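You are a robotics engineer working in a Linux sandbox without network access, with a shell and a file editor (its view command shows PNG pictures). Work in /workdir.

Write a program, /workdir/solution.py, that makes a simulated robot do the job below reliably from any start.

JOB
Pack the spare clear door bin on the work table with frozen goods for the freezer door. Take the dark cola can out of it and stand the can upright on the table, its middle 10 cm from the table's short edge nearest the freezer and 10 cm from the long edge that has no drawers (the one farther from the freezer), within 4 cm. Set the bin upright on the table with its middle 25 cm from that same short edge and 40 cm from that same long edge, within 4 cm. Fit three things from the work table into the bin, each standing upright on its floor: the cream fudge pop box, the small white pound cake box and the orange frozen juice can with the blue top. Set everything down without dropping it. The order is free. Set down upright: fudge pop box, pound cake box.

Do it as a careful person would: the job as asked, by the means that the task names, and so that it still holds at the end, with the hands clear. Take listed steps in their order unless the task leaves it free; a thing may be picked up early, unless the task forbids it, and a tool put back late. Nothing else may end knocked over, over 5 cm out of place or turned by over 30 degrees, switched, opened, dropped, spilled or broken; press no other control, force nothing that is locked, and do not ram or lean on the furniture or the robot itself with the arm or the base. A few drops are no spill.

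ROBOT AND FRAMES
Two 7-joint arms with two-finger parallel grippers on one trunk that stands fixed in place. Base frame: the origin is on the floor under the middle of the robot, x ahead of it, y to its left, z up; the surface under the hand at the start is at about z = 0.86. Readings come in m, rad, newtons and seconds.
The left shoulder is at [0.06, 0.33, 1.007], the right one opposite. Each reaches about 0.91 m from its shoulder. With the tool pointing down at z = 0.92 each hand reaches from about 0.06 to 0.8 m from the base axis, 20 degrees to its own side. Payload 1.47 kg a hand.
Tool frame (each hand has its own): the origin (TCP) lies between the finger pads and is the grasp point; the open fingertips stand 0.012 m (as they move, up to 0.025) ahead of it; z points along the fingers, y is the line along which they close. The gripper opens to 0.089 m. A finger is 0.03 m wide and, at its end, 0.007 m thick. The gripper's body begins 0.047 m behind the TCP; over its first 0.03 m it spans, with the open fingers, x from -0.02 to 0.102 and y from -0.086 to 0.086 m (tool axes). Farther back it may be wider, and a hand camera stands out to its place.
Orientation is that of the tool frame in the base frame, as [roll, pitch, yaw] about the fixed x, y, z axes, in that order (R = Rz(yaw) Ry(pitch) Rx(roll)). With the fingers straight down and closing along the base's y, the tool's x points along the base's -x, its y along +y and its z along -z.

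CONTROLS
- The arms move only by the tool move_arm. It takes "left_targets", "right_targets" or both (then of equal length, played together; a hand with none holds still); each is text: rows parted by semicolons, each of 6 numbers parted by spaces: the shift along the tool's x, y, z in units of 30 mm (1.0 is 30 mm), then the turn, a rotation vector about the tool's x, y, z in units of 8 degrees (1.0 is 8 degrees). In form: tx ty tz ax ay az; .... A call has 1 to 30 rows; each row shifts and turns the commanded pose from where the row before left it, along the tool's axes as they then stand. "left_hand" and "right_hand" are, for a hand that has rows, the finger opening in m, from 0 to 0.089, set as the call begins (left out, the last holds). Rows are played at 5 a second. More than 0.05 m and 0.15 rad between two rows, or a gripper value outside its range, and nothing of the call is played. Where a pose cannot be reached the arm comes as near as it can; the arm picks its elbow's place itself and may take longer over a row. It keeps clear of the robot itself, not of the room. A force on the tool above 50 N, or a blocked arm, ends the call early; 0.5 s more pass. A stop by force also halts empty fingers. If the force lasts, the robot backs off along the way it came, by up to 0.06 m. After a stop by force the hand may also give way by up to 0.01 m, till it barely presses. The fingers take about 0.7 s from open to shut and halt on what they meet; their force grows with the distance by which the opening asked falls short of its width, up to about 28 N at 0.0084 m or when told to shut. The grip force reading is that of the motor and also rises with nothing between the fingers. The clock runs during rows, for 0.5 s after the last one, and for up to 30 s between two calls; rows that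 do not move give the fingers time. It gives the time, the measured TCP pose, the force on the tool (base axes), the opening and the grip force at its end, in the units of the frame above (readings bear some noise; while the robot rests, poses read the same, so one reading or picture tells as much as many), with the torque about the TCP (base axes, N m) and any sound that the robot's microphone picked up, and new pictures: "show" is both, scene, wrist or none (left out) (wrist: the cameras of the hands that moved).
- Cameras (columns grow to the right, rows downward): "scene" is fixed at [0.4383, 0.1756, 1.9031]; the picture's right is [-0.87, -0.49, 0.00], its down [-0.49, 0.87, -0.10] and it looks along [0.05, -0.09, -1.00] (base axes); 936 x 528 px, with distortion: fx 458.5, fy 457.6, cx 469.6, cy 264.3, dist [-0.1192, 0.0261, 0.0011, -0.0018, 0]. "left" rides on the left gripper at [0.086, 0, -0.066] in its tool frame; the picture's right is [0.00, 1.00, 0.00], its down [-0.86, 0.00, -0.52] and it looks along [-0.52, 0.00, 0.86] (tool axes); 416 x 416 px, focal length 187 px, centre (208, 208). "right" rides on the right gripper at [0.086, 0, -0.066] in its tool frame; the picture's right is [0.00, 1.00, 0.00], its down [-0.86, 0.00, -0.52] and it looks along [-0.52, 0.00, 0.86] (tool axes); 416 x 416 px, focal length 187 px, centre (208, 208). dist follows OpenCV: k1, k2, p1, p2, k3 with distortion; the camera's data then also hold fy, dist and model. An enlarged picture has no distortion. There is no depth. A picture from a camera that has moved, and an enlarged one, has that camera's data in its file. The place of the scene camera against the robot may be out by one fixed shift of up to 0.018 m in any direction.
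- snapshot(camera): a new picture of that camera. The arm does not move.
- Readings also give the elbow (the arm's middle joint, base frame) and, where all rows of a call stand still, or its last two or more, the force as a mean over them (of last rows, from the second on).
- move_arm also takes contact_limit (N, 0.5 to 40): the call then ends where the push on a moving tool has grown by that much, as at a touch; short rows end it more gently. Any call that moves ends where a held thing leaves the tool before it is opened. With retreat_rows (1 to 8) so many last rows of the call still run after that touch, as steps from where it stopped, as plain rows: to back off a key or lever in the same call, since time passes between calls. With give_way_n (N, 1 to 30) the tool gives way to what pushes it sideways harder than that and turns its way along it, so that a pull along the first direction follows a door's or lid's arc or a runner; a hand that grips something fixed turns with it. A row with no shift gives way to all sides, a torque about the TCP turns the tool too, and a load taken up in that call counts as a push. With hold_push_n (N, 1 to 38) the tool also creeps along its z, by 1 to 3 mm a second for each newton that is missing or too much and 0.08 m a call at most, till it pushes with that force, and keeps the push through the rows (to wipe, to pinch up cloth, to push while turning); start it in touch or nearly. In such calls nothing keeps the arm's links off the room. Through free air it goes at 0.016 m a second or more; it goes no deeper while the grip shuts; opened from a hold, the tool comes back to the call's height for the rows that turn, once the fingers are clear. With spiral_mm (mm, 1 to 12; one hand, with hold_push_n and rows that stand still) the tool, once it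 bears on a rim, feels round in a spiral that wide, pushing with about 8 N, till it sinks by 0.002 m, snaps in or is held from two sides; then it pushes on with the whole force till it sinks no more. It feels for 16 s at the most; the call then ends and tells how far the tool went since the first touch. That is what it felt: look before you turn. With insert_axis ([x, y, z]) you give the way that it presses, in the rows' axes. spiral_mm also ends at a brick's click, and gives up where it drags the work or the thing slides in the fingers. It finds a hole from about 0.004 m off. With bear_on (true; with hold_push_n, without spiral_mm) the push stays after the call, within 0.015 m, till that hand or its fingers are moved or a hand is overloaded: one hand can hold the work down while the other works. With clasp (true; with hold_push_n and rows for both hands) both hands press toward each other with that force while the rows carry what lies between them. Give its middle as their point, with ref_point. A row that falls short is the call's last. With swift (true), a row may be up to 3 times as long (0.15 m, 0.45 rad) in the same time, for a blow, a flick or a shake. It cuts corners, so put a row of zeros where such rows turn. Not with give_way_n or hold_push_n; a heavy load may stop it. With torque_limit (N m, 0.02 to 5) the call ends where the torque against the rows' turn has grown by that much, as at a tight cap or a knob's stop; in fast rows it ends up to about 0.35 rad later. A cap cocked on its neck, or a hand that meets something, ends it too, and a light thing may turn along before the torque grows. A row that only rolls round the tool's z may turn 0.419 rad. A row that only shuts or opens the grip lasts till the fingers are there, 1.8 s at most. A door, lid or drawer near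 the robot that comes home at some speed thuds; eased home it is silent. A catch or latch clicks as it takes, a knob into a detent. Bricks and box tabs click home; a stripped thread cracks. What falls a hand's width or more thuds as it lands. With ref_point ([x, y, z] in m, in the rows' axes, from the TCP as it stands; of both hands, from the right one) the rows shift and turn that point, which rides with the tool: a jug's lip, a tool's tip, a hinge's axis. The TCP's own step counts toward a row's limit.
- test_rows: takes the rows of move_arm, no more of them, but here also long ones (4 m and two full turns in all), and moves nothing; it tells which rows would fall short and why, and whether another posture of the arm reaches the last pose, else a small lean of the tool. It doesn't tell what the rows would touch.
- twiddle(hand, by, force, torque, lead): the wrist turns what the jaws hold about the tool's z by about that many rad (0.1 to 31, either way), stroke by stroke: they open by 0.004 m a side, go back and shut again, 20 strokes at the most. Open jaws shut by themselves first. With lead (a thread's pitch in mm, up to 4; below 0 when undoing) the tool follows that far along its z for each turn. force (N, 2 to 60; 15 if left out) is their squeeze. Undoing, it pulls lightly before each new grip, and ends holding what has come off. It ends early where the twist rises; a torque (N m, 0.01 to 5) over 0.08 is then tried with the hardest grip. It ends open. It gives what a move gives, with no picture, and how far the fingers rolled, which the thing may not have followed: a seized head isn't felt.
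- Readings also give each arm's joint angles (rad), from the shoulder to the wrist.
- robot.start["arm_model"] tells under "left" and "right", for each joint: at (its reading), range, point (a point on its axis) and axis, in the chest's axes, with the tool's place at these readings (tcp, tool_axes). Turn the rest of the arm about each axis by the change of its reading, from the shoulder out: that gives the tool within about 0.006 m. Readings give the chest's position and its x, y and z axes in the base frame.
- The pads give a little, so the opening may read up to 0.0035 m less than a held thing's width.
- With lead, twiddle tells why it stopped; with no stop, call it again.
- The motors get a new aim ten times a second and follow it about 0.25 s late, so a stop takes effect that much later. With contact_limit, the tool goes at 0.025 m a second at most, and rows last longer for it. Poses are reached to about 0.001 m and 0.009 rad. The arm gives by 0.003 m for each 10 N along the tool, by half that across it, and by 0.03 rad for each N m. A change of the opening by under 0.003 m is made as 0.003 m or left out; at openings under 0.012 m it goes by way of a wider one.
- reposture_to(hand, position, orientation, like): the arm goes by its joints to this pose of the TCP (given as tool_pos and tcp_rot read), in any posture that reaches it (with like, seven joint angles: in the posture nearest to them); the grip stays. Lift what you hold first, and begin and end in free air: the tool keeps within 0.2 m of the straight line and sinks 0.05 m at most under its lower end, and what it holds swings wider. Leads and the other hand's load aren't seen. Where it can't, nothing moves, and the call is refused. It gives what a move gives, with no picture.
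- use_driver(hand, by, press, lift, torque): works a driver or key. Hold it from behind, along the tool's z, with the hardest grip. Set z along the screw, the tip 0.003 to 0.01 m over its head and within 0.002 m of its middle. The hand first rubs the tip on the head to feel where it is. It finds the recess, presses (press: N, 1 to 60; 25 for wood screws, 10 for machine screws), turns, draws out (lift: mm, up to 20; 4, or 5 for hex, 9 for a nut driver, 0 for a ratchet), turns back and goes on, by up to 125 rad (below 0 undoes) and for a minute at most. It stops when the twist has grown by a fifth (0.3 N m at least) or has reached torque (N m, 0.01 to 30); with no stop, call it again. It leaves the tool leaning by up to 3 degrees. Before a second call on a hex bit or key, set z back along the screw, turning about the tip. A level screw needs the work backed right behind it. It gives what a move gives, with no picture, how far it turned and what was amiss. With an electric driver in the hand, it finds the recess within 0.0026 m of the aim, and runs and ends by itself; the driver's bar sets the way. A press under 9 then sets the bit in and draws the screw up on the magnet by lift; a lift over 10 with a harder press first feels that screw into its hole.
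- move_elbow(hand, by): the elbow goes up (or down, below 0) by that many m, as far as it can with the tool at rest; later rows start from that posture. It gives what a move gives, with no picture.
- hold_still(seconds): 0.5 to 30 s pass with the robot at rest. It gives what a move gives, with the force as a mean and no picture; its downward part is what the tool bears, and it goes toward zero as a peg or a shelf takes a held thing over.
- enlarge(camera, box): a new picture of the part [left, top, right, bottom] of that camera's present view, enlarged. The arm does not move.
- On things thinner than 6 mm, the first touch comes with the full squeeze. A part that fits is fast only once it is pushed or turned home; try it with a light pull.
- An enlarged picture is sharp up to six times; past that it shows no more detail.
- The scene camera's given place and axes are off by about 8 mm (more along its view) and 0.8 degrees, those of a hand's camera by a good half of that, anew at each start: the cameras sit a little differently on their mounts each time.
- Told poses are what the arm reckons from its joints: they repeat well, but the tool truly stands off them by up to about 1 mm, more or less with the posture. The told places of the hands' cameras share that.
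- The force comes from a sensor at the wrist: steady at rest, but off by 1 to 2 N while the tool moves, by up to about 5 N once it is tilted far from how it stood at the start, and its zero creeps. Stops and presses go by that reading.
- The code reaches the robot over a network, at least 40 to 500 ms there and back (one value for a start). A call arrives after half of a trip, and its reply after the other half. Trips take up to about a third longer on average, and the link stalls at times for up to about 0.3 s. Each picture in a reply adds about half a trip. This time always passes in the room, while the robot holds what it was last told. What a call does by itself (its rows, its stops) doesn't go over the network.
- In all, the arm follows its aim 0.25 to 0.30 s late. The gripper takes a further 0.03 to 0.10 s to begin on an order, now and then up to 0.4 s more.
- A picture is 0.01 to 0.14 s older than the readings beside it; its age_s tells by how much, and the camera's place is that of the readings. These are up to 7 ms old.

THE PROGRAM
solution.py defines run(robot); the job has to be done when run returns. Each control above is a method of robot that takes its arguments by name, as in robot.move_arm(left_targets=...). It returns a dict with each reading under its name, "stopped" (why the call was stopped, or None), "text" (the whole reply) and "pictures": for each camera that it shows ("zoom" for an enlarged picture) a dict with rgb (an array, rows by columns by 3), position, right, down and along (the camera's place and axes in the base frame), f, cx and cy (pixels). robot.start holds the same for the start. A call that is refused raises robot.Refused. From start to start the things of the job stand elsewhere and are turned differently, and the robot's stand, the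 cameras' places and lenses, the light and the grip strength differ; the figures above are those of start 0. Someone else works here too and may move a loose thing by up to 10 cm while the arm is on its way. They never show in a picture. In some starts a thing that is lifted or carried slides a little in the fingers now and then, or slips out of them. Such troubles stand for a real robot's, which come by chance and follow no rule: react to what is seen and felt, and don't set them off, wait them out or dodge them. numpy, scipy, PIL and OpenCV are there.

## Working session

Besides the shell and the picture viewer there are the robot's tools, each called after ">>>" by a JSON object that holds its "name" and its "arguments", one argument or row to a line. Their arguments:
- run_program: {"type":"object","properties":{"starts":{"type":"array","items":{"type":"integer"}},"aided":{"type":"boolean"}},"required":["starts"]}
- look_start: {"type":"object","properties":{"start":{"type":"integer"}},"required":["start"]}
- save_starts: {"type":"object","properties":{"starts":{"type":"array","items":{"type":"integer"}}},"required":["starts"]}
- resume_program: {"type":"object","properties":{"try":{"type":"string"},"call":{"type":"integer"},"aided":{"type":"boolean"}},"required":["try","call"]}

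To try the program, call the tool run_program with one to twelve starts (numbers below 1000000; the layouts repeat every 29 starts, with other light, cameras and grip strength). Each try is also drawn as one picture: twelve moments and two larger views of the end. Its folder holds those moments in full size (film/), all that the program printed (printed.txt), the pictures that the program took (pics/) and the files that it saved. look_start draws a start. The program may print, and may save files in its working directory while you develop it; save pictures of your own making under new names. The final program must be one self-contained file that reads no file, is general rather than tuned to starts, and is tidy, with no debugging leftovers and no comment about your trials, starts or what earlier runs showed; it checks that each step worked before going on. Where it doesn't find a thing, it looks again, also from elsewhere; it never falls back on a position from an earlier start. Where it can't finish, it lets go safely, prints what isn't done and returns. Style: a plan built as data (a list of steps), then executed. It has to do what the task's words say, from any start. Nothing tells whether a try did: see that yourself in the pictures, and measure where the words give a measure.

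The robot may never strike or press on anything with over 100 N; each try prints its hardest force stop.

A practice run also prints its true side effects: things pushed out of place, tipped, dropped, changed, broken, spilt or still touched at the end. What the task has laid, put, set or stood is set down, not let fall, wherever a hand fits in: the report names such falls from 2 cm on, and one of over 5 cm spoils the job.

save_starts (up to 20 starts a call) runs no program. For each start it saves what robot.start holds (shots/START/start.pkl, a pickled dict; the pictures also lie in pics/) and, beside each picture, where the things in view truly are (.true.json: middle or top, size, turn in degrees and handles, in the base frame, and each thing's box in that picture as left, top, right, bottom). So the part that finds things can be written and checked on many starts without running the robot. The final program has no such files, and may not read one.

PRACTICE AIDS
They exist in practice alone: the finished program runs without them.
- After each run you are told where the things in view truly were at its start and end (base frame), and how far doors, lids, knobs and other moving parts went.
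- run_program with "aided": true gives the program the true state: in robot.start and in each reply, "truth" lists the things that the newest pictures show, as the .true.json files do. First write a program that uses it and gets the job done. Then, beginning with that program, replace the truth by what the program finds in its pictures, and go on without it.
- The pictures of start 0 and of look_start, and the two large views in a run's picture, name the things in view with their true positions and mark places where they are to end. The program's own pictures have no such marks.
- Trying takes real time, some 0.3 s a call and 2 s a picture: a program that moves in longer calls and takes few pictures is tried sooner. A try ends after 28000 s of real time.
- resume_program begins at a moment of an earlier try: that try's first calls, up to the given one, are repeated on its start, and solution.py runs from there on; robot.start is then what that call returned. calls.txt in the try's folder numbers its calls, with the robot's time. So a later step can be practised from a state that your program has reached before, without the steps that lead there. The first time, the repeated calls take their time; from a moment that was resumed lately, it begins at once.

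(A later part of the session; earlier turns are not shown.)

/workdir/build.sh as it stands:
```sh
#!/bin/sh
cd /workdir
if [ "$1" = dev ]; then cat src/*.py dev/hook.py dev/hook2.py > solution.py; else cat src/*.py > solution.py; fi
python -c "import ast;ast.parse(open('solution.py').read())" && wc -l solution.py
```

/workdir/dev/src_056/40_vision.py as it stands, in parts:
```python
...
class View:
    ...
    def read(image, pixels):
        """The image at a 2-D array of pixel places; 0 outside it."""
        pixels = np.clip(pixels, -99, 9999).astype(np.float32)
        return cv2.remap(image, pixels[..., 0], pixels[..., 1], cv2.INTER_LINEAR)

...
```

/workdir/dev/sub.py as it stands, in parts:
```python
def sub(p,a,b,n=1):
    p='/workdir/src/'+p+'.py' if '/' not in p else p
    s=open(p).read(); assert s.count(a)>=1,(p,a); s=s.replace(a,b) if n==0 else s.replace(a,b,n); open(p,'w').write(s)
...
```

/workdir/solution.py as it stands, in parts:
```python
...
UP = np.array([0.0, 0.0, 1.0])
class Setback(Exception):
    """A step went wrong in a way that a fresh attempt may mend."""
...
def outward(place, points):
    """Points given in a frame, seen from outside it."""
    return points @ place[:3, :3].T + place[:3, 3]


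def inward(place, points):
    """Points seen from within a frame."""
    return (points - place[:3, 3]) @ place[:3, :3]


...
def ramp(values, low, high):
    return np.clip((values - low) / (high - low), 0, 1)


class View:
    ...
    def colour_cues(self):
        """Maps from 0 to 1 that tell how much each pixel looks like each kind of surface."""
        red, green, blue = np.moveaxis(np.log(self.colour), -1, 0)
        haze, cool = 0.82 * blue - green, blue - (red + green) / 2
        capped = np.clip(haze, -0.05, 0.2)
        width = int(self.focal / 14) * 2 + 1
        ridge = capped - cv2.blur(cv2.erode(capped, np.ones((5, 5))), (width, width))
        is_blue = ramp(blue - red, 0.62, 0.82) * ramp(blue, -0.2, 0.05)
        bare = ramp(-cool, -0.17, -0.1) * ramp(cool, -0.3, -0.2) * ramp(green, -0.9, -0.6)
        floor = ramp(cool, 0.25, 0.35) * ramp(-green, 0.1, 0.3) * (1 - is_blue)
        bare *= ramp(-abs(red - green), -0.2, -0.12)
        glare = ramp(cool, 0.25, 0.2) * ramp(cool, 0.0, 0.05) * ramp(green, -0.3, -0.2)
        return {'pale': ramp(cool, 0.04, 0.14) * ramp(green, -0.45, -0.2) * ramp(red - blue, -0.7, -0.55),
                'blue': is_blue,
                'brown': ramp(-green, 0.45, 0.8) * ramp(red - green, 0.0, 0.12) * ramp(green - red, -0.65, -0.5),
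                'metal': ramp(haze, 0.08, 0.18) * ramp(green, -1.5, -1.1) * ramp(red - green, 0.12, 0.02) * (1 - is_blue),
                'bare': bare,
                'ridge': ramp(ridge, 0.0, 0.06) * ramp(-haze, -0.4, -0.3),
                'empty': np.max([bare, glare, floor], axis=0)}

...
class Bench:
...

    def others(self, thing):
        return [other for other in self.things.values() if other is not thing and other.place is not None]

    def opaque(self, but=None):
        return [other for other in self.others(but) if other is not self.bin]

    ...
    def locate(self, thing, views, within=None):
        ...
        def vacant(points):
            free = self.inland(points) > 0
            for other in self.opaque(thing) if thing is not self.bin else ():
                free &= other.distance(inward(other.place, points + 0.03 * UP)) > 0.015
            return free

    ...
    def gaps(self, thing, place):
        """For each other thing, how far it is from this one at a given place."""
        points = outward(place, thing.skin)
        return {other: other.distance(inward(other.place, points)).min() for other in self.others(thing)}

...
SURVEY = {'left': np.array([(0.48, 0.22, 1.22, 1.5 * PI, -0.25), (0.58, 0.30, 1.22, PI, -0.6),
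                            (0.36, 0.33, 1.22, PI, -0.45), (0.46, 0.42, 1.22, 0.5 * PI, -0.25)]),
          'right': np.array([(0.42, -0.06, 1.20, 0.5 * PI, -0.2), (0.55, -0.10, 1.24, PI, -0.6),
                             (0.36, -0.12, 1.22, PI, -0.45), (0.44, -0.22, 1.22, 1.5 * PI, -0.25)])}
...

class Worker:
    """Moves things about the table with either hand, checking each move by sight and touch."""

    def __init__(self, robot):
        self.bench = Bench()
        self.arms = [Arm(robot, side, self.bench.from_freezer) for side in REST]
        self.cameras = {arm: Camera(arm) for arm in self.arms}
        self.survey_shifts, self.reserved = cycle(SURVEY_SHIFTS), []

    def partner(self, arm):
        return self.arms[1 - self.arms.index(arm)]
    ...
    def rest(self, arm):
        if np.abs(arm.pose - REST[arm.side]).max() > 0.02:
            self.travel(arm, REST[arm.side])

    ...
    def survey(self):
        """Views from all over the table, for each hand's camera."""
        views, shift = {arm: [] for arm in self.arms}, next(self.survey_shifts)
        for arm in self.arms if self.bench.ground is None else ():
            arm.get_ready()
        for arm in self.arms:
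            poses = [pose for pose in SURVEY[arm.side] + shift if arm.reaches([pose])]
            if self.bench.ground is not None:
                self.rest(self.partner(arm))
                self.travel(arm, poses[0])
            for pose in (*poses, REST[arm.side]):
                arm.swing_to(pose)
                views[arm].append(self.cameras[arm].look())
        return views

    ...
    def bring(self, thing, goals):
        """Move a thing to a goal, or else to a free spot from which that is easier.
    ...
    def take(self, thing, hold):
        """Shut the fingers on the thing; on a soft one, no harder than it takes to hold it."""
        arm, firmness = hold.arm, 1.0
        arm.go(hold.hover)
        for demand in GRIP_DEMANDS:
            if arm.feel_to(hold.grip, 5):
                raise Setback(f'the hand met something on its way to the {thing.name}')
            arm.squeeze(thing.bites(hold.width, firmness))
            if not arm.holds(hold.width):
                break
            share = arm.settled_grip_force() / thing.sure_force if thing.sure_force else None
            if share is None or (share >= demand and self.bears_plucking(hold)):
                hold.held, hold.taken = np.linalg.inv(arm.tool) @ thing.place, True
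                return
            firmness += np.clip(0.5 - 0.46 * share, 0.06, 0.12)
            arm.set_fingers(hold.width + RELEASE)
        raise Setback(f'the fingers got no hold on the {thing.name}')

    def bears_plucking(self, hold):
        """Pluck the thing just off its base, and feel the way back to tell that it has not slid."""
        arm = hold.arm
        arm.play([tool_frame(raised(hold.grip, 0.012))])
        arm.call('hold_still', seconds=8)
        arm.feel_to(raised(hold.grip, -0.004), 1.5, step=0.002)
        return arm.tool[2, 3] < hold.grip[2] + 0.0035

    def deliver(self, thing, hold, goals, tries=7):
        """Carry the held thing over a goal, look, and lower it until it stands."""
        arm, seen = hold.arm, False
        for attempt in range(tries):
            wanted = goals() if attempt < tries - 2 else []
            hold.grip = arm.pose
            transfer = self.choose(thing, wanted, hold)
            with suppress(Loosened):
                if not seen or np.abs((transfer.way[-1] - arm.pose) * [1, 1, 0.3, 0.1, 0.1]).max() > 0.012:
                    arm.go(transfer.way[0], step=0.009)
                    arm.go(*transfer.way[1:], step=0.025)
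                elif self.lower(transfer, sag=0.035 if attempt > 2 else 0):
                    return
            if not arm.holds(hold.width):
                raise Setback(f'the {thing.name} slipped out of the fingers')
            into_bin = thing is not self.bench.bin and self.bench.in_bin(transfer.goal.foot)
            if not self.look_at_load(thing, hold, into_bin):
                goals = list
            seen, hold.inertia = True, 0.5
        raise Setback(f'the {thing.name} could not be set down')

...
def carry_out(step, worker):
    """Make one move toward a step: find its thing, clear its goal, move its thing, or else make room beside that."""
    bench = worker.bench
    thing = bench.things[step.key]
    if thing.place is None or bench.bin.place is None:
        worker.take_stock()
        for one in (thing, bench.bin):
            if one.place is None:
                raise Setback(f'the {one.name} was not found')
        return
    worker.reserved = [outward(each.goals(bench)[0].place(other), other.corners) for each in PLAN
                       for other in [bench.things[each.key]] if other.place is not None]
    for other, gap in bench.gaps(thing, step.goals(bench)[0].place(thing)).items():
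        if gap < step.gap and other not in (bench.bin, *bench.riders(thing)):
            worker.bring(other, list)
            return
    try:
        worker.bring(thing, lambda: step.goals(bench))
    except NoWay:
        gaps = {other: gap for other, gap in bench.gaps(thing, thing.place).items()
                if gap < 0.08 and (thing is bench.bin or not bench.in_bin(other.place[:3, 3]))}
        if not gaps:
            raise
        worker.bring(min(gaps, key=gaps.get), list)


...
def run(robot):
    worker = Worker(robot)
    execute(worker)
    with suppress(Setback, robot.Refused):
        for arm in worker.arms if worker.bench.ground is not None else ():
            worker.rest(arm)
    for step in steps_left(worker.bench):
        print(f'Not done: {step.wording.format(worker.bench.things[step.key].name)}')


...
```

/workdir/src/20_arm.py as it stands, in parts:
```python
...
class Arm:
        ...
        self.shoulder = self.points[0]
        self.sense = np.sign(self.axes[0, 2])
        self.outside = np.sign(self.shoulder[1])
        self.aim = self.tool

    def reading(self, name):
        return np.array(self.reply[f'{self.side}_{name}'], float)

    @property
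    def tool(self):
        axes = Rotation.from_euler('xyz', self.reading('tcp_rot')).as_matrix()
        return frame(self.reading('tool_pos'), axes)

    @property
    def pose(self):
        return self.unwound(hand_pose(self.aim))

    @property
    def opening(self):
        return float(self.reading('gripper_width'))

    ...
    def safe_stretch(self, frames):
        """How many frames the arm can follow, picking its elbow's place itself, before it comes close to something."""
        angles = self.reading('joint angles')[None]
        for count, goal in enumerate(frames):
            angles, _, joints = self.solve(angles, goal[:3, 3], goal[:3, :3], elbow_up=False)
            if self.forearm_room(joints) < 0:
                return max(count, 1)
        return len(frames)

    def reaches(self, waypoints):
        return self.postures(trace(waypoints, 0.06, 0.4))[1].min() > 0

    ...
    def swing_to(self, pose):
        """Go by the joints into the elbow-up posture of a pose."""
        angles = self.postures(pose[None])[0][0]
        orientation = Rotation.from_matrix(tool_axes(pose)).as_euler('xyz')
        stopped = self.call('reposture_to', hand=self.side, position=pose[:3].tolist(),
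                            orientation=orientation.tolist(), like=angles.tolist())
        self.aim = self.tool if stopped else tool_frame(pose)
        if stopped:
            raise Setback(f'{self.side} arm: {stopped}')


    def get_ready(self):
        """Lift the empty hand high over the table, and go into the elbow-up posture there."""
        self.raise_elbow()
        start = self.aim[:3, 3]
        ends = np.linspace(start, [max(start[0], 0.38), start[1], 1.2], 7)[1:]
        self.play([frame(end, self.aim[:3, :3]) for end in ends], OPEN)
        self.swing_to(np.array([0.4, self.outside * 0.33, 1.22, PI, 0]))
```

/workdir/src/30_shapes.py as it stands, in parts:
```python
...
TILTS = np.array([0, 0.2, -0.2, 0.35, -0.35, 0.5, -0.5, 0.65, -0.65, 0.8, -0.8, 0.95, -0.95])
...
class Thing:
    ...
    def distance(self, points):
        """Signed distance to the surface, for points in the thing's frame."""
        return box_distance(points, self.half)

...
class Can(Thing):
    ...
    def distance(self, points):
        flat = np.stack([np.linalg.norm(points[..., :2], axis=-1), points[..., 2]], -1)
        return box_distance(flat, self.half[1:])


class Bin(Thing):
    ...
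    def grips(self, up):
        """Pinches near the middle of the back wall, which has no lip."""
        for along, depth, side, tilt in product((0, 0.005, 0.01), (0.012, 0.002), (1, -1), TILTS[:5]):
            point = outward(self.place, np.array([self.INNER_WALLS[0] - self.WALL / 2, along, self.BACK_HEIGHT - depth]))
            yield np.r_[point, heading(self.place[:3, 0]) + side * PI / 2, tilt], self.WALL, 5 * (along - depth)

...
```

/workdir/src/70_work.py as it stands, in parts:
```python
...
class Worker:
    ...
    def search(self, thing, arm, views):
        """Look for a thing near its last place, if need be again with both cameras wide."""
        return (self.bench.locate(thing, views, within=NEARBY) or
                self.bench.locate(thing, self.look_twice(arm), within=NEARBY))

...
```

```bash
cd /workdir && awk 'length>120 {print FILENAME": "FNR": "length}' src/*.py; cat dev/sub.py; which pyflakes flake8 pylint; python -c "import pyflakes" ; cat runs/062_start149/log.txt | cut -c1-170 | sed -n 1,200p
```

```text
src/30_shapes.py: 319: 121
src/40_vision.py: 69: 122
def sub(p,a,b,n=1):
    p='/workdir/src/'+p+'.py' if '/' not in p else p
    s=open(p).read(); assert s.count(a)>=1,(p,a); s=s.replace(a,b) if n==0 else s.replace(a,b,n); open(p,'w').write(s)
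def between(p,a,b,new):
    p='/workdir/src/'+p+'.py' if '/' not in p else p
    s=open(p).read(); i=s.index(a); j=s.index(b,i) if b else len(s); open(p,'w').write(s[:i]+new+s[j:])
 26  45.1 locate door bin True err [-2.  -0.1  0.   0. ] tilt 0/0 0.48/746 0.48/746 0.42/746 0.34/745 5.2s
 26  45.1 locate frozen juice can True err [-0.1 -0.5  0.5  0. ] tilt 0/0 0.80/278 0.13/236 0.12/305 0.12/300 3.0s
 26  45.1 locate cola can True err [-0.7 -1.  -0.5  0. ] tilt 0/0 0.76/416 0.34/190 0.27/340 0.19/266 3.4s
 26  45.1 locate fudge pop box True err [-0.2 -0.8  0.5 -0. ] tilt 0/0 0.88/382 0.48/378 0.46/389 0.41/336 3.5s
 26  45.1 top pound cake box [1.  0.3 0. ] 0 -0.18247116975945232
 26  45.1 locate pound cake box True err [ 0.1 -0.2  0.5  0. ] tilt 90/90 0.84/252 0.51/225 0.47/60 0.47/268 3.5s
 26  45.1 PLAN cola can right [0.559, 0.033, 0.95, 3.142, 0.0] w 0.065 to [0.3, -0.201, 0.947, 3.142, 0.0] GOAL 1.0s
 31  77.4 locate cola can True err [-0.4 -1.  -0.5  0. ] tilt 0/0 0.80/97 0.77/97 0.24/38 0.23/27 0.7s
 36  87.9 plan cola can right [0.56, 0.033, 0.95, 3.145, -0.0] w 0.065 to [0.3, -0.201, 0.947, 3.142, 0.002] GOAL 0.1s
 41  96.8 load cola can slid [-0.4 -0.  -1.4] 0 deg err [-0.3 -0.4  0.9  0. ] tilt 0/0  0.71/57 w 0.0661 21.0N
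 41  96.8 plan cola can right [0.3, -0.201, 0.973, 3.142, 0.002] w 0.065 to [0.3, -0.201, 0.946, 3.142, 0.003] GOAL 0.1s
 47 104.7    touch [-0.4 -0.2 12.9] [-0.2  0.2 -2.3]
 54 110.9 refit cola can True err [-0.4 -0.9  0.5  0. ] tilt 0/0 0.73/102
 54 110.9 PLAN door bin left [0.494, 0.034, 0.944, 1.571, 0.0] w 0.0025 to [0.385, 0.099, 0.944, 1.571, 0.0] GOAL 0.1s
 60 120.9 locate door bin True err [-1.1 -1.1  0.   0.1] tilt 0/0 0.65/155 0.65/155 0.65/155 0.64/155 2.0s
 65 131.5 plan door bin left [0.495, 0.033, 0.944, 1.573, -0.0] w 0.0025 to [0.385, 0.099, 0.944, 1.569, -0.0] GOAL 0.1s
 69 135.4 load door bin slid [-0.4  0.1  1. ] -0 deg err [-0.5 -0.2 -0.3  0.1] tilt 1/1  0.51/120 w 0.0035 18.6N
 69 135.4 plan door bin left [0.385, 0.099, 0.969, 1.569, -0.0] w 0.0025 to [0.385, 0.099, 0.945, 1.568, -0.006] GOAL 0.1s
 74 142.5    touch [-0.4 -0.  11.2] [ 0.4  0.  -1.5]
 79 146.8 refit door bin True err [-0.5 -1.2  0.  -0.1] tilt 0/0 0.54/175 0.54/175 0.43/175 0.34/167
 79 146.8 PLAN frozen juice can left [0.547, 0.431, 0.943, 3.142, 0.0] w 0.064 to [0.416, 0.157, 0.946, 3.142, 0.0] GOAL 0.8s
 84 151.4 locate frozen juice can True err [ 0.4 -0.2  0.5  0. ] tilt 0/0 0.92/93 0.92/92 0.30/23 0.15/84 0.7s
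 89 161.8 plan frozen juice can left [0.547, 0.431, 0.943, 3.152, -0.0] w 0.064 to [0.417, 0.157, 0.944, 3.142, 0.003] GOAL 0.1s
 93 167.3 refit door bin True err [ 0.3 -0.7  0.  -0.2] tilt 0/0 0.91/50 0.68/149 0.68/149 0.48/148
 93 167.3 load frozen juice can slid [-0.   0.  -0.6] 0 deg err [ 0.8 -0.5  0.9  0. ] tilt 0/0   w 0.0612 20.6N
 93 167.3 plan frozen juice can left [0.435, 0.157, 1.063, 3.142, 0.003] w 0.064 to [0.418, 0.158, 0.943, 3.142, 0.005] GOAL 0.1s
 98 179.7    touch [ 0.7  0.2 13.1] [ 0.2 -0.3 -3. ]
105 185.8 refit frozen juice can True err [ 0.5  0.2 -0.5  0. ] tilt 0/0 0.89/93
105 185.8 refit door bin True err [-0.  -0.4  0.   0.2] tilt 0/0 0.62/137 0.61/137 0.60/137 0.33/128
105 185.8 PLAN pound cake box left [0.697, 0.38, 0.907, 3.429, 0.0] w 0.05 to [0.53, 0.35, 0.907, 3.534, 0.0] spot 0.4s
110 189.4 top pound cake box [1.  0.3 0. ] 0 -0.014973126464152955
110 189.4 locate pound cake box True err [0.4 0.  0.5 0. ] tilt 90/90 0.95/60 0.95/60 0.68/43 0.60/35 0.7s
117 201.3    STOP move_arm stopped in row 1 (left hand): the held thing left the tool; the commanded pose is now the  []
118 205.8    squeezed 0.0435 1.5
124 214.2    FORCE 1.4 at 43.5
130 222.5    FORCE 1.5 at 43.5
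136 229.7    STOP move_arm stopped in row 1 (left hand): the held thing left the tool; the commanded pose is now the  []
138 235.1    squeezed 0.0429 1.6
144 243.3    FORCE 1.7 at 42.9
150 251.6    FORCE 1.8 at 42.9
158 259.6    squeezed 0.0412 2.8
164 267.9    FORCE 2.8 at 41.2
167 279.7    touch [0.2 0.3 5.1] [ 0.2 -0.4 -2. ]
167 279.7    TEST slid 1 True
167 279.7 plan pound cake box left [0.698, 0.38, 0.908, 3.435, 0.002] w 0.05 to [0.53, 0.35, 0.908, 3.534, 0.002] spot 0.1s
171 283.9 load pound cake box slid [-0.4  0.1 -0.9] 0 deg err [-0.7 -0.1  0.3  0. ] tilt 90/90  0.79/44 w 0.0412 2.7N
171 283.9 plan pound cake box left [0.53, 0.35, 0.934, 3.534, 0.002] w 0.05 to [0.531, 0.35, 0.907, 3.534, 0.004] spot 0.1s
176 290.7    touch [ 0.  -0.7 12.9] [ 0.  -0.4 -2.6]
181 295.2 refit pound cake box True err [-0.1  0.9  0.5  0. ] tilt 90/90 0.75/73
181 295.2 PLAN pound cake box left [0.548, 0.359, 0.917, 3.54, 0.5] w 0.05 to [0.516, 0.364, 0.942, 2.356, -1.071] spot 0.3s
186 297.8 top pound cake box [ 0.9  0.4 -0. ] 2.2007629486209415 0.006292568209020688
186 297.8 locate pound cake box True err [-0.   1.1  0.5  0. ] tilt 90/90 0.72/73 0.71/73 0.33/71 0.29/64 0.7s
191 308.5    STOP move_arm stopped in row 1 (left hand): the held thing left the tool; the commanded pose is now the  []
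193 314.5    STOP move_arm stopped in row 1 (left hand): the held thing left the tool; the commanded pose is now the  []
195 319.9    squeezed 0.0432 1.8
201 328.2    FORCE 1.6 at 43.2
207 336.5    FORCE 1.7 at 43.2
214 344.4    squeezed 0.0423 1.9
220 352.6    FORCE 2.4 at 42.3
226 359.2    STOP move_arm stopped in row 1 (left hand): the held thing left the tool; the commanded pose is now the  []
228 365.5    STOP move_arm stopped in row 1 (left hand): the held thing left the tool; the commanded pose is now the  []
230 370.9    squeezed 0.0415 2.6
236 379.4    FORCE 1.8 at 41.5
243 388.0    STOP move_arm stopped in row 1 (left hand): the held thing left the tool; the commanded pose is now the  []
245 393.4    squeezed 0.0409 3.1
251 401.8    FORCE 3.0 at 40.9
254 413.4    touch [-0.5  0.   6.3] [ 0.  -0.3 -2.7]
254 413.4    TEST slid 2 True
254 413.4 plan pound cake box left [0.548, 0.359, 0.919, 3.538, 0.503] w 0.05 to [0.515, 0.366, 0.942, 2.356, -1.068] spot 0.1s
256 419.9    STOP move_arm stopped in row 18 (left hand): the held thing left the tool; the commanded pose is now the []
259 421.2 load pound cake box slid [-4.1 -0.3  1.5] -0 deg err [-1.3  1.  -0.7  0.1] tilt 1/0  0.85/53 w 0.0403 2.7N
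259 421.2 plan pound cake box left [0.516, 0.365, 0.966, 2.355, -1.065] w 0.05 to [0.515, 0.365, 0.946, 2.356, -1.074] spot 0.1s
264 428.3    touch [ 0.5 -0.1 11.3] [-0.1 -0.5 -0.8]
269 432.2 refit pound cake box True err [1.7 1.9 0.5 0.3] tilt 0/0 0.62/69
269 432.2 PLAN pound cake box left [0.533, 0.351, 0.966, 3.932, 0.0] w 0.075 to [0.415, 0.045, 0.969, 3.145, -0.0] GOAL 0.3s
274 436.7 locate pound cake box True err [-0.8 -1.2  0.5  3.2] tilt 0/0 0.67/74 0.67/74 0.42/67 0.34/84 0.7s
282 449.5    squeezed 0.0653 3.4
288 457.7    FORCE 3.4 at 65.5
291 470.0    touch [0.3 0.3 6.4] [-0.3  0.  -2.5]
291 470.0    TEST slid 2 True
291 470.0 plan pound cake box left [0.53, 0.348, 0.968, 3.98, -0.003] w 0.075 to [0.416, 0.046, 0.971, 3.141, -0.003] GOAL 0.1s
295 477.1 refit door bin True err [ 0.2 -1.1  0.   0.2] tilt 0/0 0.69/117 0.69/117 0.68/117 0.67/41
295 477.1 load pound cake box slid [ 0.6 -0.   1.6] -1 deg err [-2.  -1.8 -1.3  0. ] tilt 1/1   w 0.0647 2.7N
295 477.1 plan pound cake box left [0.428, 0.046, 1.09, 3.141, -0.003] w 0.075 to [0.414, 0.045, 0.973, 3.141, -0.027] GOAL 0.1s
300 490.6    touch [ 0.6 -0.8 10.9] [ 0.  -0.3 -2.9]
305 494.3 refit pound cake box True err [-1.8  0.3 -0.5 -0.3] tilt 0/0 0.83/69
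305 494.3 refit door bin True err [-0.4 -0.8  0.   0.2] tilt 0/0 0.64/109 0.63/109 0.33/95 0.32/106
305 494.3 refit frozen juice can True err [ 0.2  0.  -0.5  0. ] tilt 0/0 0.88/62
305 494.3 PLAN fudge pop box right [0.609, -0.193, 0.957, 3.612, 0.0] w 0.05 to [0.478, 0.103, 0.96, 4.717, -0.0] GOAL 0.2s
311 502.9 locate fudge pop box True err [ 0.2 -0.4  0.5  0.1] tilt 0/0 0.95/86 0.95/86 0.60/81 0.58/50 0.8s
315 512.9    STOP move_arm stopped in row 1 (right hand): the held thing left the tool; the commanded pose is now the []
318 519.7    squeezed 0.0481 8.7
324 527.9    FORCE 8.5 at 48.1
327 540.2    touch [0.1 0.  3.4] [-0.1  0.2 -4.6]
327 540.2    TEST slid -1 True
327 540.2 plan fudge pop box right [0.609, -0.192, 0.956, 3.613, 0.003] w 0.05 to [0.478, 0.103, 0.959, 4.715, 0.003] GOAL 0.1s
331 546.4 refit door bin True err [0.5 0.  0.  0.2] tilt 0/0 0.87/30 0.61/52 0.45/34 0.36/54
331 546.4 load fudge pop box slid [-0.7  0.2 -0.2] -0 deg err [-0.5 -0.8  0.9  0.2] tilt 1/0   w 0.0476 8.7N
331 546.4 plan fudge pop box right [0.483, 0.103, 1.112, 4.715, 0.003] w 0.05 to [0.478, 0.105, 0.959, 4.716, -0.005] GOAL 0.1s
336 559.9    touch [-0.2  0.8 13. ] [-0.1 -0.5 -4.8]
341 564.0 refit fudge pop box True err [ 0.2 -0.7 -0.5  0.2] tilt 0/0 0.93/69
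341 564.0 refit door bin True err [-0.   0.3  0.   0.3] tilt 0/0 0.71/51 0.67/21 0.38/55 0.35/59
341 564.0 refit frozen juice can True err [-0.6 -1.  -0.5  0. ] tilt 0/0 0.95/73
341 564.0 refit pound cake box True err [-2.1 -1.3 -0.5  0.1] tilt 0/0 0.68/34
346 570.2 refit door bin True err [-0.2 -0.7  0.   0.3] tilt 0/0 0.75/156 0.73/150 0.51/137 0.50/140
346 570.2 refit frozen juice can True err [ 0.3 -0.8 -0.5  0. ] tilt 0/0 0.88/136
346 570.2 refit cola can True err [ 0.3 -1.7  0.5  0. ] tilt 0/0 0.71/181
346 570.2 refit fudge pop box True err [ 1.  -0.3 -0.5  0.1] tilt 0/0 0.85/206
346 570.2 refit pound cake box True err [-1.1 -0.7 -0.5  0.3] tilt 0/0 0.71/104which: no pyflakes in (/usr/local/sbin:/usr/local/bin:/usr/sbin:/usr/bin:/sbin:/bin)
which: no flake8 in (/usr/local/sbin:/usr/local/bin:/usr/sbin:/usr/bin:/sbin:/bin)
which: no pylint in (/usr/local/sbin:/usr/local/bin:/usr/sbin:/usr/bin:/sbin:/bin)
Traceback (most recent call last):
  File "<string>", line 1, in <module>
    import pyflakes
ModuleNotFoundError: No module named 'pyflakes'
```

```bash
cd /workdir && python - <<'E'
import glob,re
rows=[]
for f in sorted(glob.glob('runs/0[4-6]*_start*/log.txt')):
    L=open(f).read().splitlines()
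    last=None;stop=False;thing=None
    for i,l in enumerate(L):
        m=re.search(r'PLAN (\w+)',l)
        if m: thing=m.group(1)
        m=re.search(r'FORCE ([\d.]+) at ([\d.]+)',l)
        if m: last=(float(m.group(1)),float(m.group(2)));stop=False
        if 'STOP' in l: stop=True
        m=re.search(r'TEST slid (-?\d+) (\w+)',l)
        if m and last: rows.append((thing,last,int(m.group(1)),m.group(2),stop,f.split('/')[1]))
print(len(rows))
import collections
for t in ('pound','fudge'):
  for wide in (0,1):
    R=[r for r in rows if r[0]==t and (r[1][1]>55)==wide]
    if not R: continue
    print(t,wide,len(R))
    b=collections.defaultdict(list)
    for r in R: b[int(r[1][0]*2)/2].append(r[2])
    for k in sorted(b): print('  ',k,sorted(b[k]))
for r in rows:
    if r[3]=='False': print(r)
E
```

```text
156
pound 0 56
   2.0 [8]
   2.5 [0, 1, 2, 4, 5, 11]
   3.0 [-1, -1, -1, 0, 1, 1, 1, 1, 2, 2, 2, 2, 2, 2, 4, 5, 5, 6, 8, 8, 9, 11, 11, 11, 11]
   3.5 [-1, 0, 0, 0, 0, 1, 1, 1, 1, 1, 1, 1, 1, 2, 2, 2, 3, 3, 5, 5, 12]
   4.0 [1, 1, 2]
pound 1 56
   3.0 [-1, -1, 0, 1, 1, 1, 1, 1, 1, 1, 1, 2, 2, 2, 4, 12]
   3.5 [-1, 0, 0, 0, 1, 1, 1, 1, 1, 1, 1, 1, 1, 1, 1, 2, 2, 2, 2, 2, 2]
   4.0 [-2, -1, 1, 1, 1, 1, 1, 1, 2, 2, 2, 2, 2, 2, 2, 13]
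   4.5 [1, 1]
   5.0 [0]
fudge 0 44
   6.0 [0, 1]
   6.5 [0]
   7.0 [0, 2]
   7.5 [-1, -1, 0, 0, 0, 0, 1, 2]
   8.0 [1, 2]
   8.5 [-1, -1, 1]
   9.0 [0, 0, 1, 1, 1, 1, 2, 2]
   9.5 [-1, 0, 1, 1, 1, 3, 3]
   10.0 [0, 1, 2]
   10.5 [1]
   11.0 [0, 1]
   11.5 [1, 1, 2, 2]
   12.0 [1]
('pound', (3.3, 43.7), 11, 'False', False, '054_start120')
('pound', (3.0, 41.2), 4, 'False', False, '054_start149')
('pound', (3.0, 41.5), 6, 'False', False, '054_start149')
('pound', (2.4, 40.9), 8, 'False', False, '054_start149')
('pound', (2.7, 40.3), 5, 'False', False, '054_start149')
('pound', (2.8, 40.3), 11, 'False', True, '054_start149')
('pound', (3.3, 41.6), 5, 'False', False, '054_start33')
('pound', (3.5, 43.2), 12, 'False', False, '054_start62')
('pound', (3.1, 63.4), 12, 'False', False, '054_start64')
('pound', (3.3, 42.8), 11, 'False', False, '054_start91')
('pound', (3.0, 43.1), 11, 'False', False, '054_start91')
('pound', (2.9, 41.5), 4, 'False', False, '060_start149')
('pound', (3.1, 41.6), 9, 'False', True, '060_start62')
('pound', (3.3, 41.2), 8, 'False', False, '060_start62')
('pound', (3.4, 41.2), 5, 'False', False, '060_start62')
('pound', (3.0, 43.1), 11, 'False', False, '060_start91')
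('pound', (3.7, 43.0), 5, 'False', False, '062_start120')
('pound', (4.4, 64.8), 13, 'False', True, '062_start33')
('pound', (3.4, 64.9), 4, 'False', False, '062_start41469')
('pound', (3.4, 43.2), 8, 'False', False, '062_start62')
('pound', (3.8, 42.4), 5, 'False', False, '062_start62')
```

```bash
cd /workdir && cat dev/hook.py dev/hook2.py | cut -c1-200; grep -h ' load ' runs/0[4-6]*_start*/log.txt | python -c "
import sys,re
import numpy as np
n=0
for l in sys.stdin:
    m=re.search(r'load (.*) slid \[(.*?)\] (-?\d+) deg',l)
    if not m: continue
    v=np.array(m.group(2).split(),float); n+=1
    if np.linalg.norm(v)>6 or abs(int(m.group(3)))>5: print(l.strip()[:170])
print(n)"
```

```text
# ---- development hooks
import pickle, traceback, time as _time
np.set_printoptions(suppress=True, linewidth=200, precision=1)
_N={'juice':'frozen juice can','cola':'drink can','fudge':'fudge pop box','cake':'pound cake box','bin':'door bin'}
_L=[]; _T={}; _S={'n':0,'t':0,'w':None}; _V=[]
def _log(*a):
    open('log.txt','a').write('%3d %5.1f '%(_S['n'],_S['t'])+' '.join(str(x) for x in a)+'\n')
def _err(thing,place=None):
    place=thing.place if place is None else place
    key=[k for k,t in _S['w'].bench.things.items() if t is thing][0]
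    if _N[key] not in _T or place is None: return '-'
    t=_T[_N[key]]; p=outward(place,np.array([0.002,0,0.048])) if key=='bin' else place[:3,3]
    dy=0
    if key=='bin': dy=wrap(heading(place[:3,0])+PI/2-np.radians(t['yaw']))
    elif key in('fudge','cake') and not t['tilt']: dy=wrap(heading(place[:3,0])-np.radians(t['yaw']),PI)
    return 'err %s tilt %.0f/%s'%(np.r_[(p-t['centre'])*1000,np.degrees(dy)],np.degrees(np.arccos(min(1,place[2,2]))),t['tilt'])
class _Proxy:
    def __init__(s,r):
        s._r=r; s.start=r.start; s.Refused=r.Refused
        for t in r.start.get('truth',[]): _T[t['name']]=t
    def __getattr__(s,n):
        f=getattr(s._r,n)
        def g(**k):
            r=f(**k); _S['n']+=1; _S['t']=r.get('t',_S['t'])
            if 'left_elbow' in r: open('joints.txt','a').write('%d %s '%(_S['n'],n)+' | '.join(str(np.round(np.r_[r[a+'_tool_pos'],r[a+'_elbow'],r[a+'_joint angles']],2).tolist()) for a in ('left','ri
            for t in r.get('truth',[]) or []:
                o=_T.get(t['name'])
                if o and 'centre' in t and np.abs(np.subtract(o['centre'],t['centre'])[:2]).max()>0.004 and t.get('foot_top_z',[0])[0]<0.865: _log('   TRUTH',t['name'],o['centre'],o['yaw'],'->',t['cen
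                _T[t['name']]=t
            snd=[l for l in r.get('text','').split('\n') if 'sound' in l.lower() or 'hear' in l.lower()]
            if (r.get('stopped') and 'as much as was asked' not in r['stopped']) or snd: _log('   STOP',n,(r.get('stopped') or '')[:90],snd)
            return r
        return g
def _wrap(cls,name,after=None,before=None):
    f=getattr(cls,name)
    def g(self,*a,**k):
        if before: before(self,*a,**k)
        t0=_time.process_time()
        try: r=f(self,*a,**k)
        except Setback as e:
            if not getattr(e,'seen',0): _log('SETBACK in',name,e); e.seen=1
            raise
        _S['dt']=_time.process_time()-t0
        if after: after(self,r,*a,**k)
        return r
    setattr(cls,name,g)
_fit=fit
def fit(*a,**k):
    r=_fit(*a,**k); _S.setdefault('fits',[]).append('%.2f/%d'%r[1:]); return r
def _fits():
    f=_S.pop('fits',[]); return ' '.join(sorted(f,reverse=True)[:4])
def _keep(tag,th,views,**k):
    _V.append(dict(n=_S['n'],tag=tag,name=th.name,views=[v.raw for v in views],truth=dict(_T),places={k:t.place for k,t in _S['w'].bench.things.items()},**k))
_vi=View.__init__
def _vinit(self,picture,tool,opening,mount,*a,**k):
    _vi(self,picture,tool,opening,mount,*a,**k); self.raw=[picture,tool,opening,mount]
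_sm=View.set_mount
def _setm(self,m):
    _sm(self,m)
    if hasattr(self,'raw'): self.raw[3]=m
View.__init__=_vinit; View.set_mount=_setm
_run=run
def run(robot):
    _wi=Worker.__init__
    def wi(self,r): _wi(self,r); _S['w']=self
    Worker.__init__=wi
    try: _run(_Proxy(robot))
    except Exception: _log(traceback.format_exc()); print(traceback.format_exc()[-600:])
    finally: pickle.dump(_V,open('views.pkl','wb'))
_wrap(Bench,'locate',lambda s,r,th,v,**k:_log('locate',th.name,r,_err(th),_fits(),'%.1fs'%_S['dt']),lambda s,th,v,**k:_keep('locate',th,v,kw=k))
_wrap(Bench,'refit',lambda s,r,th,v:_log('refit',th.name,r,_err(th),_fits()),lambda s,th,v:_keep('refit',th,v))
_wrap(Bench,'tell_top',lambda s,r,th,v:isinstance(th,Carton) and not th.upright and _log('top',th.name,th.place[:3,2],print_on_end(th,v,1,s.opaque(th)),print_on_end(th,v,-1,s.opaque(th))))
_wrap(Worker,'choose',lambda s,r,th,g,hold=None:_log('plan' if hold else 'PLAN',th.name,r.hold.arm.side,np.round(r.hold.grip,3).tolist(),'w',r.hold.width,'to',np.round(r.landing,3).tolist(),'GOAL' if 
_lt=Worker.look_twice
def _lt2(s,*a): _S['v']=_lt(s,*a); return _S['v']
Worker.look_twice=_lt2
def _load(s,r,th,hold,into):
    _keep('load',th,_S['v'],held=_S['held'],tool=hold.arm.tool)
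    _log('load',th.name,'slid',(hold.held-_S['held'])[:3,3]*1000,'%.0f deg'%np.degrees(Rotation.from_matrix(hold.held[:3,:3]@_S['held'][:3,:3].T).as_rotvec()[1]),_err(th),_S.pop('lf',''),_fits(),'w %.
_wrap(Worker,'look_at_load',_load,lambda s,th,hold,into:_S.update(held=hold.held))
_wrap(Arm,'feel_to',lambda s,r,p,*a,**k:r and _log('   touch',(s.tool[:3,3]-p[:3])*1000,s.reading('ft_force')))
_wrap(Arm,'squeeze',lambda s,r,w:w[-1] and _log('   squeezed',s.opening,s.reading('grip_force')))
for _n in ('bring','take','deliver','travel','let_go','take_stock'): _wrap(Worker,_n)
_wrap(Arm,'settled_grip_force',lambda s,r:_log('   FORCE %.1f at %.1f'%(r,s.opening*1000)))
_wrap(Worker,'bears_plucking',lambda s,r,h:_log('   TEST slid %.0f'%((h.arm.tool[2,3]-h.grip[2])*1000),r))
_wrap(Bench,'notice_moves',lambda s,r,v:_fits(),lambda s,v:_keep('notice',s.bin,v))
_wrap(Arm,'safe_stretch',lambda s,r,f:r<len(f) and _log('   SPLIT',r,len(f)))
170 306.8 load pound cake box slid [-3.4  0.1  6.2] -3 deg err [ 1.5  0.6 -2.6  0. ] tilt 3/3  0.90/39 w 0.0420 3.0N
237 422.9 load fudge pop box slid [-4.  -0.1 -4.3] -6 deg err [ 0.5 -4.3  4.  -0. ] tilt 6/0   w 0.0476 8.6N
43 106.3 load cola can slid [ 0.8 -0.2 24.7] 0 deg err [ 0.7 -0.4 -0.2  0. ] tilt 0/0  0.87/45 0.59/29 0.52/43 w 0.0659 21.8N
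71 130.3 load door bin slid [-0.4 -0.1 23.7] -1 deg err [-0.2 -1.4 -0.7  0.3] tilt 0/0  0.52/128 0.09/120 w 0.0036 25.1N
206 322.5 load fudge pop box slid [-10.4   0.2  30.9] 0 deg err [ 0.  -1.1 -0.4  0. ] tilt 0/1   w 0.0480 7.3N
44 102.1 load cola can slid [-0.7  0.1 26.8] 0 deg err [-0.9 -0.4 -1.9  0. ] tilt 0/0  0.74/66 0.42/64 0.35/62 w 0.0659 27.7N
71 134.4 load door bin slid [ 0.5  0.3 24.8] -0 deg err [-0.5  0.2 -0.5  0.1] tilt 0/0  0.53/126 0.27/131 w 0.0037 26.3N
156 246.0 load pound cake box slid [-0.7 -0.1 25.2] 0 deg err [-0.3 -0.5  2.3  0.1] tilt 0/0   w 0.0640 3.2N
348 657.6 load fudge pop box slid [ 1.1 -0.1 26.8] 2 deg err [-0.1 10.3 12.   0. ] tilt 2/10   w 0.0476 11.7N
360 685.9 load fudge pop box slid [ 1.3 -0.1  7.8] 0 deg err [-0.1  3.2  2.9  0. ] tilt 0/4   w 0.0476 11.3N
222 339.1 load pound cake box slid [ 4.  -0.1 -4.5] 1 deg err [ 0.4  1.  16.2 -0.2] tilt 0/0   w 0.0592 2.1N
68 147.3 load door bin slid [-3.1  0.4  5.8] 0 deg err [-0.3  4.4 -5.5  0.1] tilt 0/1  0.48/120 0.45/118 0.44/118 0.33/121 w 0.0037 23.6N
255 476.4 load fudge pop box slid [ 6.9 -0.7 -3.6] -1 deg err [ 2.   5.4  3.6 -0.1] tilt 1/0   w 0.0476 9.0N
68 148.6 load door bin slid [-4.2  0.5  5.9] 0 deg err [-0.2  4.5 -5.7  0.1] tilt 0/1  0.44/117 0.44/117 0.34/118 0.31/120 w 0.0037 23.8N
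220 391.4 load pound cake box slid [-7.6 -0.   1.2] -0 deg err [-1.4  3.6 -2.8  0.2] tilt 0/0  0.71/45 w 0.0429 2.7N
257 455.9 load pound cake box slid [1.4 0.2 6.8] -1 deg err [-1.3 -1.3 -5.3  0. ] tilt 1/1   w 0.0651 2.3N
201 338.1 load fudge pop box slid [-3.4 -0.  -2.1] -6 deg err [-0.1 -2.7  1.3  0. ] tilt 7/1   w 0.0475 9.0N
536
```

```bash
cd /workdir && grep -l -E 'slid \[.* (2[3-9]|30)\.[0-9]\]' runs/*/log.txt; ls dev; ls runs | sed 's/_start.*//' | uniq -c | tail -30; grep -l "TRUTH" runs/0[5-6]*/log.txt | wc -l
```

```text
runs/046_start44/log.txt
runs/046_start45/log.txt
runs/046_start46/log.txt
runs/046_start48/log.txt
runs/046_start49/log.txt
base.py
binsearch.py
cands.py
dist.py
drift.py
e1.py
e2.py
e3.py
e4.py
e5.py
e6.py
e7.py
geo.py
grip.py
hook.py
hook2.py
kin.py
load.py
loads.py
loads2.py
mkstates.py
mkx.sh
odd.py
plansim.py
rank.py
show.py
solution_056.py
src_056
states.pkl
sub.py
t_pull.py
t_slip.py
util.py
view.py
x1.py
x10.py
x2.py
x20.py
x3.py
x4.py
x5.py
x6.py
x7.py
x8.py
x9.py
      3 033
      3 034
      3 035
      3 036
      2 037
      3 038
      8 039
      5 040
      4 041
      7 042
     10 043
      3 044
     12 045
      6 046
     12 047
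      1 048
      1 049
      6 050
      2 051
     12 052
      6 053
     10 054
      1 055
     10 056
     12 057
      1 058
      1 059
     12 060
      1 061
     12 062
4
```

```bash
cd /workdir && cp -r src dev/src_062 && python - <<'E'
exec(open('dev/sub.py').read())
sub('20_arm',"raise Setback(f'{self.side} arm: {stopped}')\n\n\n    def get_ready","raise Setback(f'{self.side} arm: {stopped}')\n\n    def get_ready")
sub('20_arm','''        """How many frames the arm can follow, picking its elbow's place itself, before it comes close to something."""''',
 '''        """How many frames the arm can follow, placing its elbow itself, before it comes close to something."""''')
sub('30_shapes','''        for along, depth, side, tilt in product((0, 0.005, 0.01), (0.012, 0.002), (1, -1), TILTS[:5]):
            point = outward(self.place, np.array([self.INNER_WALLS[0] - self.WALL / 2, along, self.BACK_HEIGHT - depth]))
''','''        back = self.INNER_WALLS[0] - self.WALL / 2
        for along, depth, side, tilt in product((0, 0.005, 0.01), (0.012, 0.002), (1, -1), TILTS[:5]):
            point = outward(self.place, np.array([back, along, self.BACK_HEIGHT - depth]))
''')
sub('40_vision','''        glare = ramp(cool, 0.25, 0.2)''','''        grey = ramp(red - green, 0.12, 0.02) * (1 - is_blue)
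        glare = ramp(cool, 0.25, 0.2)''')
sub('40_vision',"ramp(green, -1.5, -1.1) * ramp(red - green, 0.12, 0.02) * (1 - is_blue),","ramp(green, -1.5, -1.1) * grey,")
sub('50_bench','''            for other in self.opaque(thing) if thing is not self.bin else ():
                free &= other.distance(inward(other.place, points + 0.03 * UP)) > 0.015
''','''            if thing is not self.bin:
                for other in self.opaque(thing):
                    free &= other.distance(inward(other.place, points + 0.03 * UP)) > 0.015
''')
sub('70_work','''        for arm in self.arms if self.bench.ground is None else ():
            arm.get_ready()
        for arm in self.arms:
            poses = [pose for pose in SURVEY[arm.side] + shift if arm.reaches([pose])]
            if self.bench.ground is not None:
''','''        if not self.bench.charted:
            for arm in self.arms:
                arm.get_ready()
        for arm in self.arms:
            poses = [pose for pose in SURVEY[arm.side] + shift if arm.reaches([pose])]
            if self.bench.charted:
''')
sub('50_bench','''    def others(self, thing):''','''    @property
    def charted(self):
        return self.ground is not None

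    def others(self, thing):''')
sub('80_job','''    with suppress(Setback, robot.Refused):
        for arm in worker.arms if worker.bench.ground is not None else ():
            worker.rest(arm)
''','''    if worker.bench.charted:
        for arm in worker.arms:
            with suppress(Setback, robot.Refused):
                worker.rest(arm)
''')
sub('80_job','worker.bring(other, list)','worker.bring(other, no_goals)')
sub('80_job','worker.bring(min(gaps, key=gaps.get), list)','worker.bring(min(gaps, key=gaps.get), no_goals)')
sub('70_work','goals = list\n','goals = no_goals\n')
sub('70_work','''

class Worker:''','''

def no_goals():
    """The goals of a thing that is only to be put somewhere free."""
    return []


class Worker:''')
sub('70_work','self.bears_plucking(hold)','self.grip_bears_weight(hold)')
sub('70_work','''    def bears_plucking(self, hold):
        """Pluck the thing just off its base, and feel the way back to tell that it has not slid."""''',
'''    def grip_bears_weight(self, hold):
        """Tell whether a gentle grip has friction enough: in one that is too light, the load creeps down steadily."""''')
sub('/workdir/dev/hook2.py' if 'bears_plucking' in open('dev/hook2.py').read() else '/workdir/dev/hook.py','bears_plucking','grip_bears_weight')
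E
awk 'length>120 {print FILENAME": "FNR": "length}' src/*.py; tail -3 src/20_arm.py | cat -A | cut -c1-60; head -4 src/30_shapes.py | cat -A | cut -c1-60; ./build.sh; grep -n -B3 '^# ---' solution.py | cut -c1-70 | head -60
```

```text
        ends = np.linspace(start, [max(start[0], 0.38), star
        self.play([frame(end, self.aim[:3, :3]) for end in e
        self.swing_to(np.array([0.4, self.outside * 0.33, 1.
$
# ----------------------------------------------------------
$
def block(low, high):$
1822 solution.py
35-    """No hand can move a thing as it now lies."""
36-
37-
38:# -----------------------------------------------------------------
--
124-    return np.array(poses)
125-
126-
127:# ----------------------------------------------------------------
--
336-        self.play([frame(end, self.aim[:3, :3]) for end in ends], 
337-        self.swing_to(np.array([0.4, self.outside * 0.33, 1.22, PI
338-
339:# ----------------------------------------------------------------
--
689-    }
690-
691-
692:# ----------------------------------------------------------------
--
1015-        return View(reply['pictures']['zoom'], arm.tool, arm.open
1016-
1017-
1018:# ---------------------------------------------------------------
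--
1211-        self.ground = ndimage.zoom(heights, pitch / Relief.PITCH,
1212-
1213-
1214:# ---------------------------------------------------------------
--
1397-    return best
1398-
1399-
1400:# ---------------------------------------------------------------
--
1684-                    bench.refit(other, views)
1685-
1686-
1687:# ---------------------------------------------------------------
```

```bash
cd /workdir && echo >> src/20_arm.py && ./build.sh && python - <<'E'
import ast,re
s=open('solution.py').read()
t=ast.parse(s)
names=set()
for n in ast.walk(t):
    if isinstance(n,(ast.FunctionDef,ast.ClassDef)): names.add(n.name)
    if isinstance(n,(ast.Import,ast.ImportFrom)):
        for a in n.names: names.add(a.asname or a.name)
for n in t.body:
    if isinstance(n,ast.Assign):
        for g in n.targets:
            if isinstance(g,ast.Name): names.add(g.id)
print([n for n in names if len(re.findall(r'\b'+n+r'\b',s))<2])
print(re.findall(r'.*(?:truth|open\(|pickle|start \d|trial|debug|TODO).*',s))
E
python -c "import sys; sys.path.insert(0,'.'); import solution; print('ok')"; rm -rf __pycache__; cp solution.py dev/solution_063.py
```

```text
1823 solution.py
['run']
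[]
ok
```

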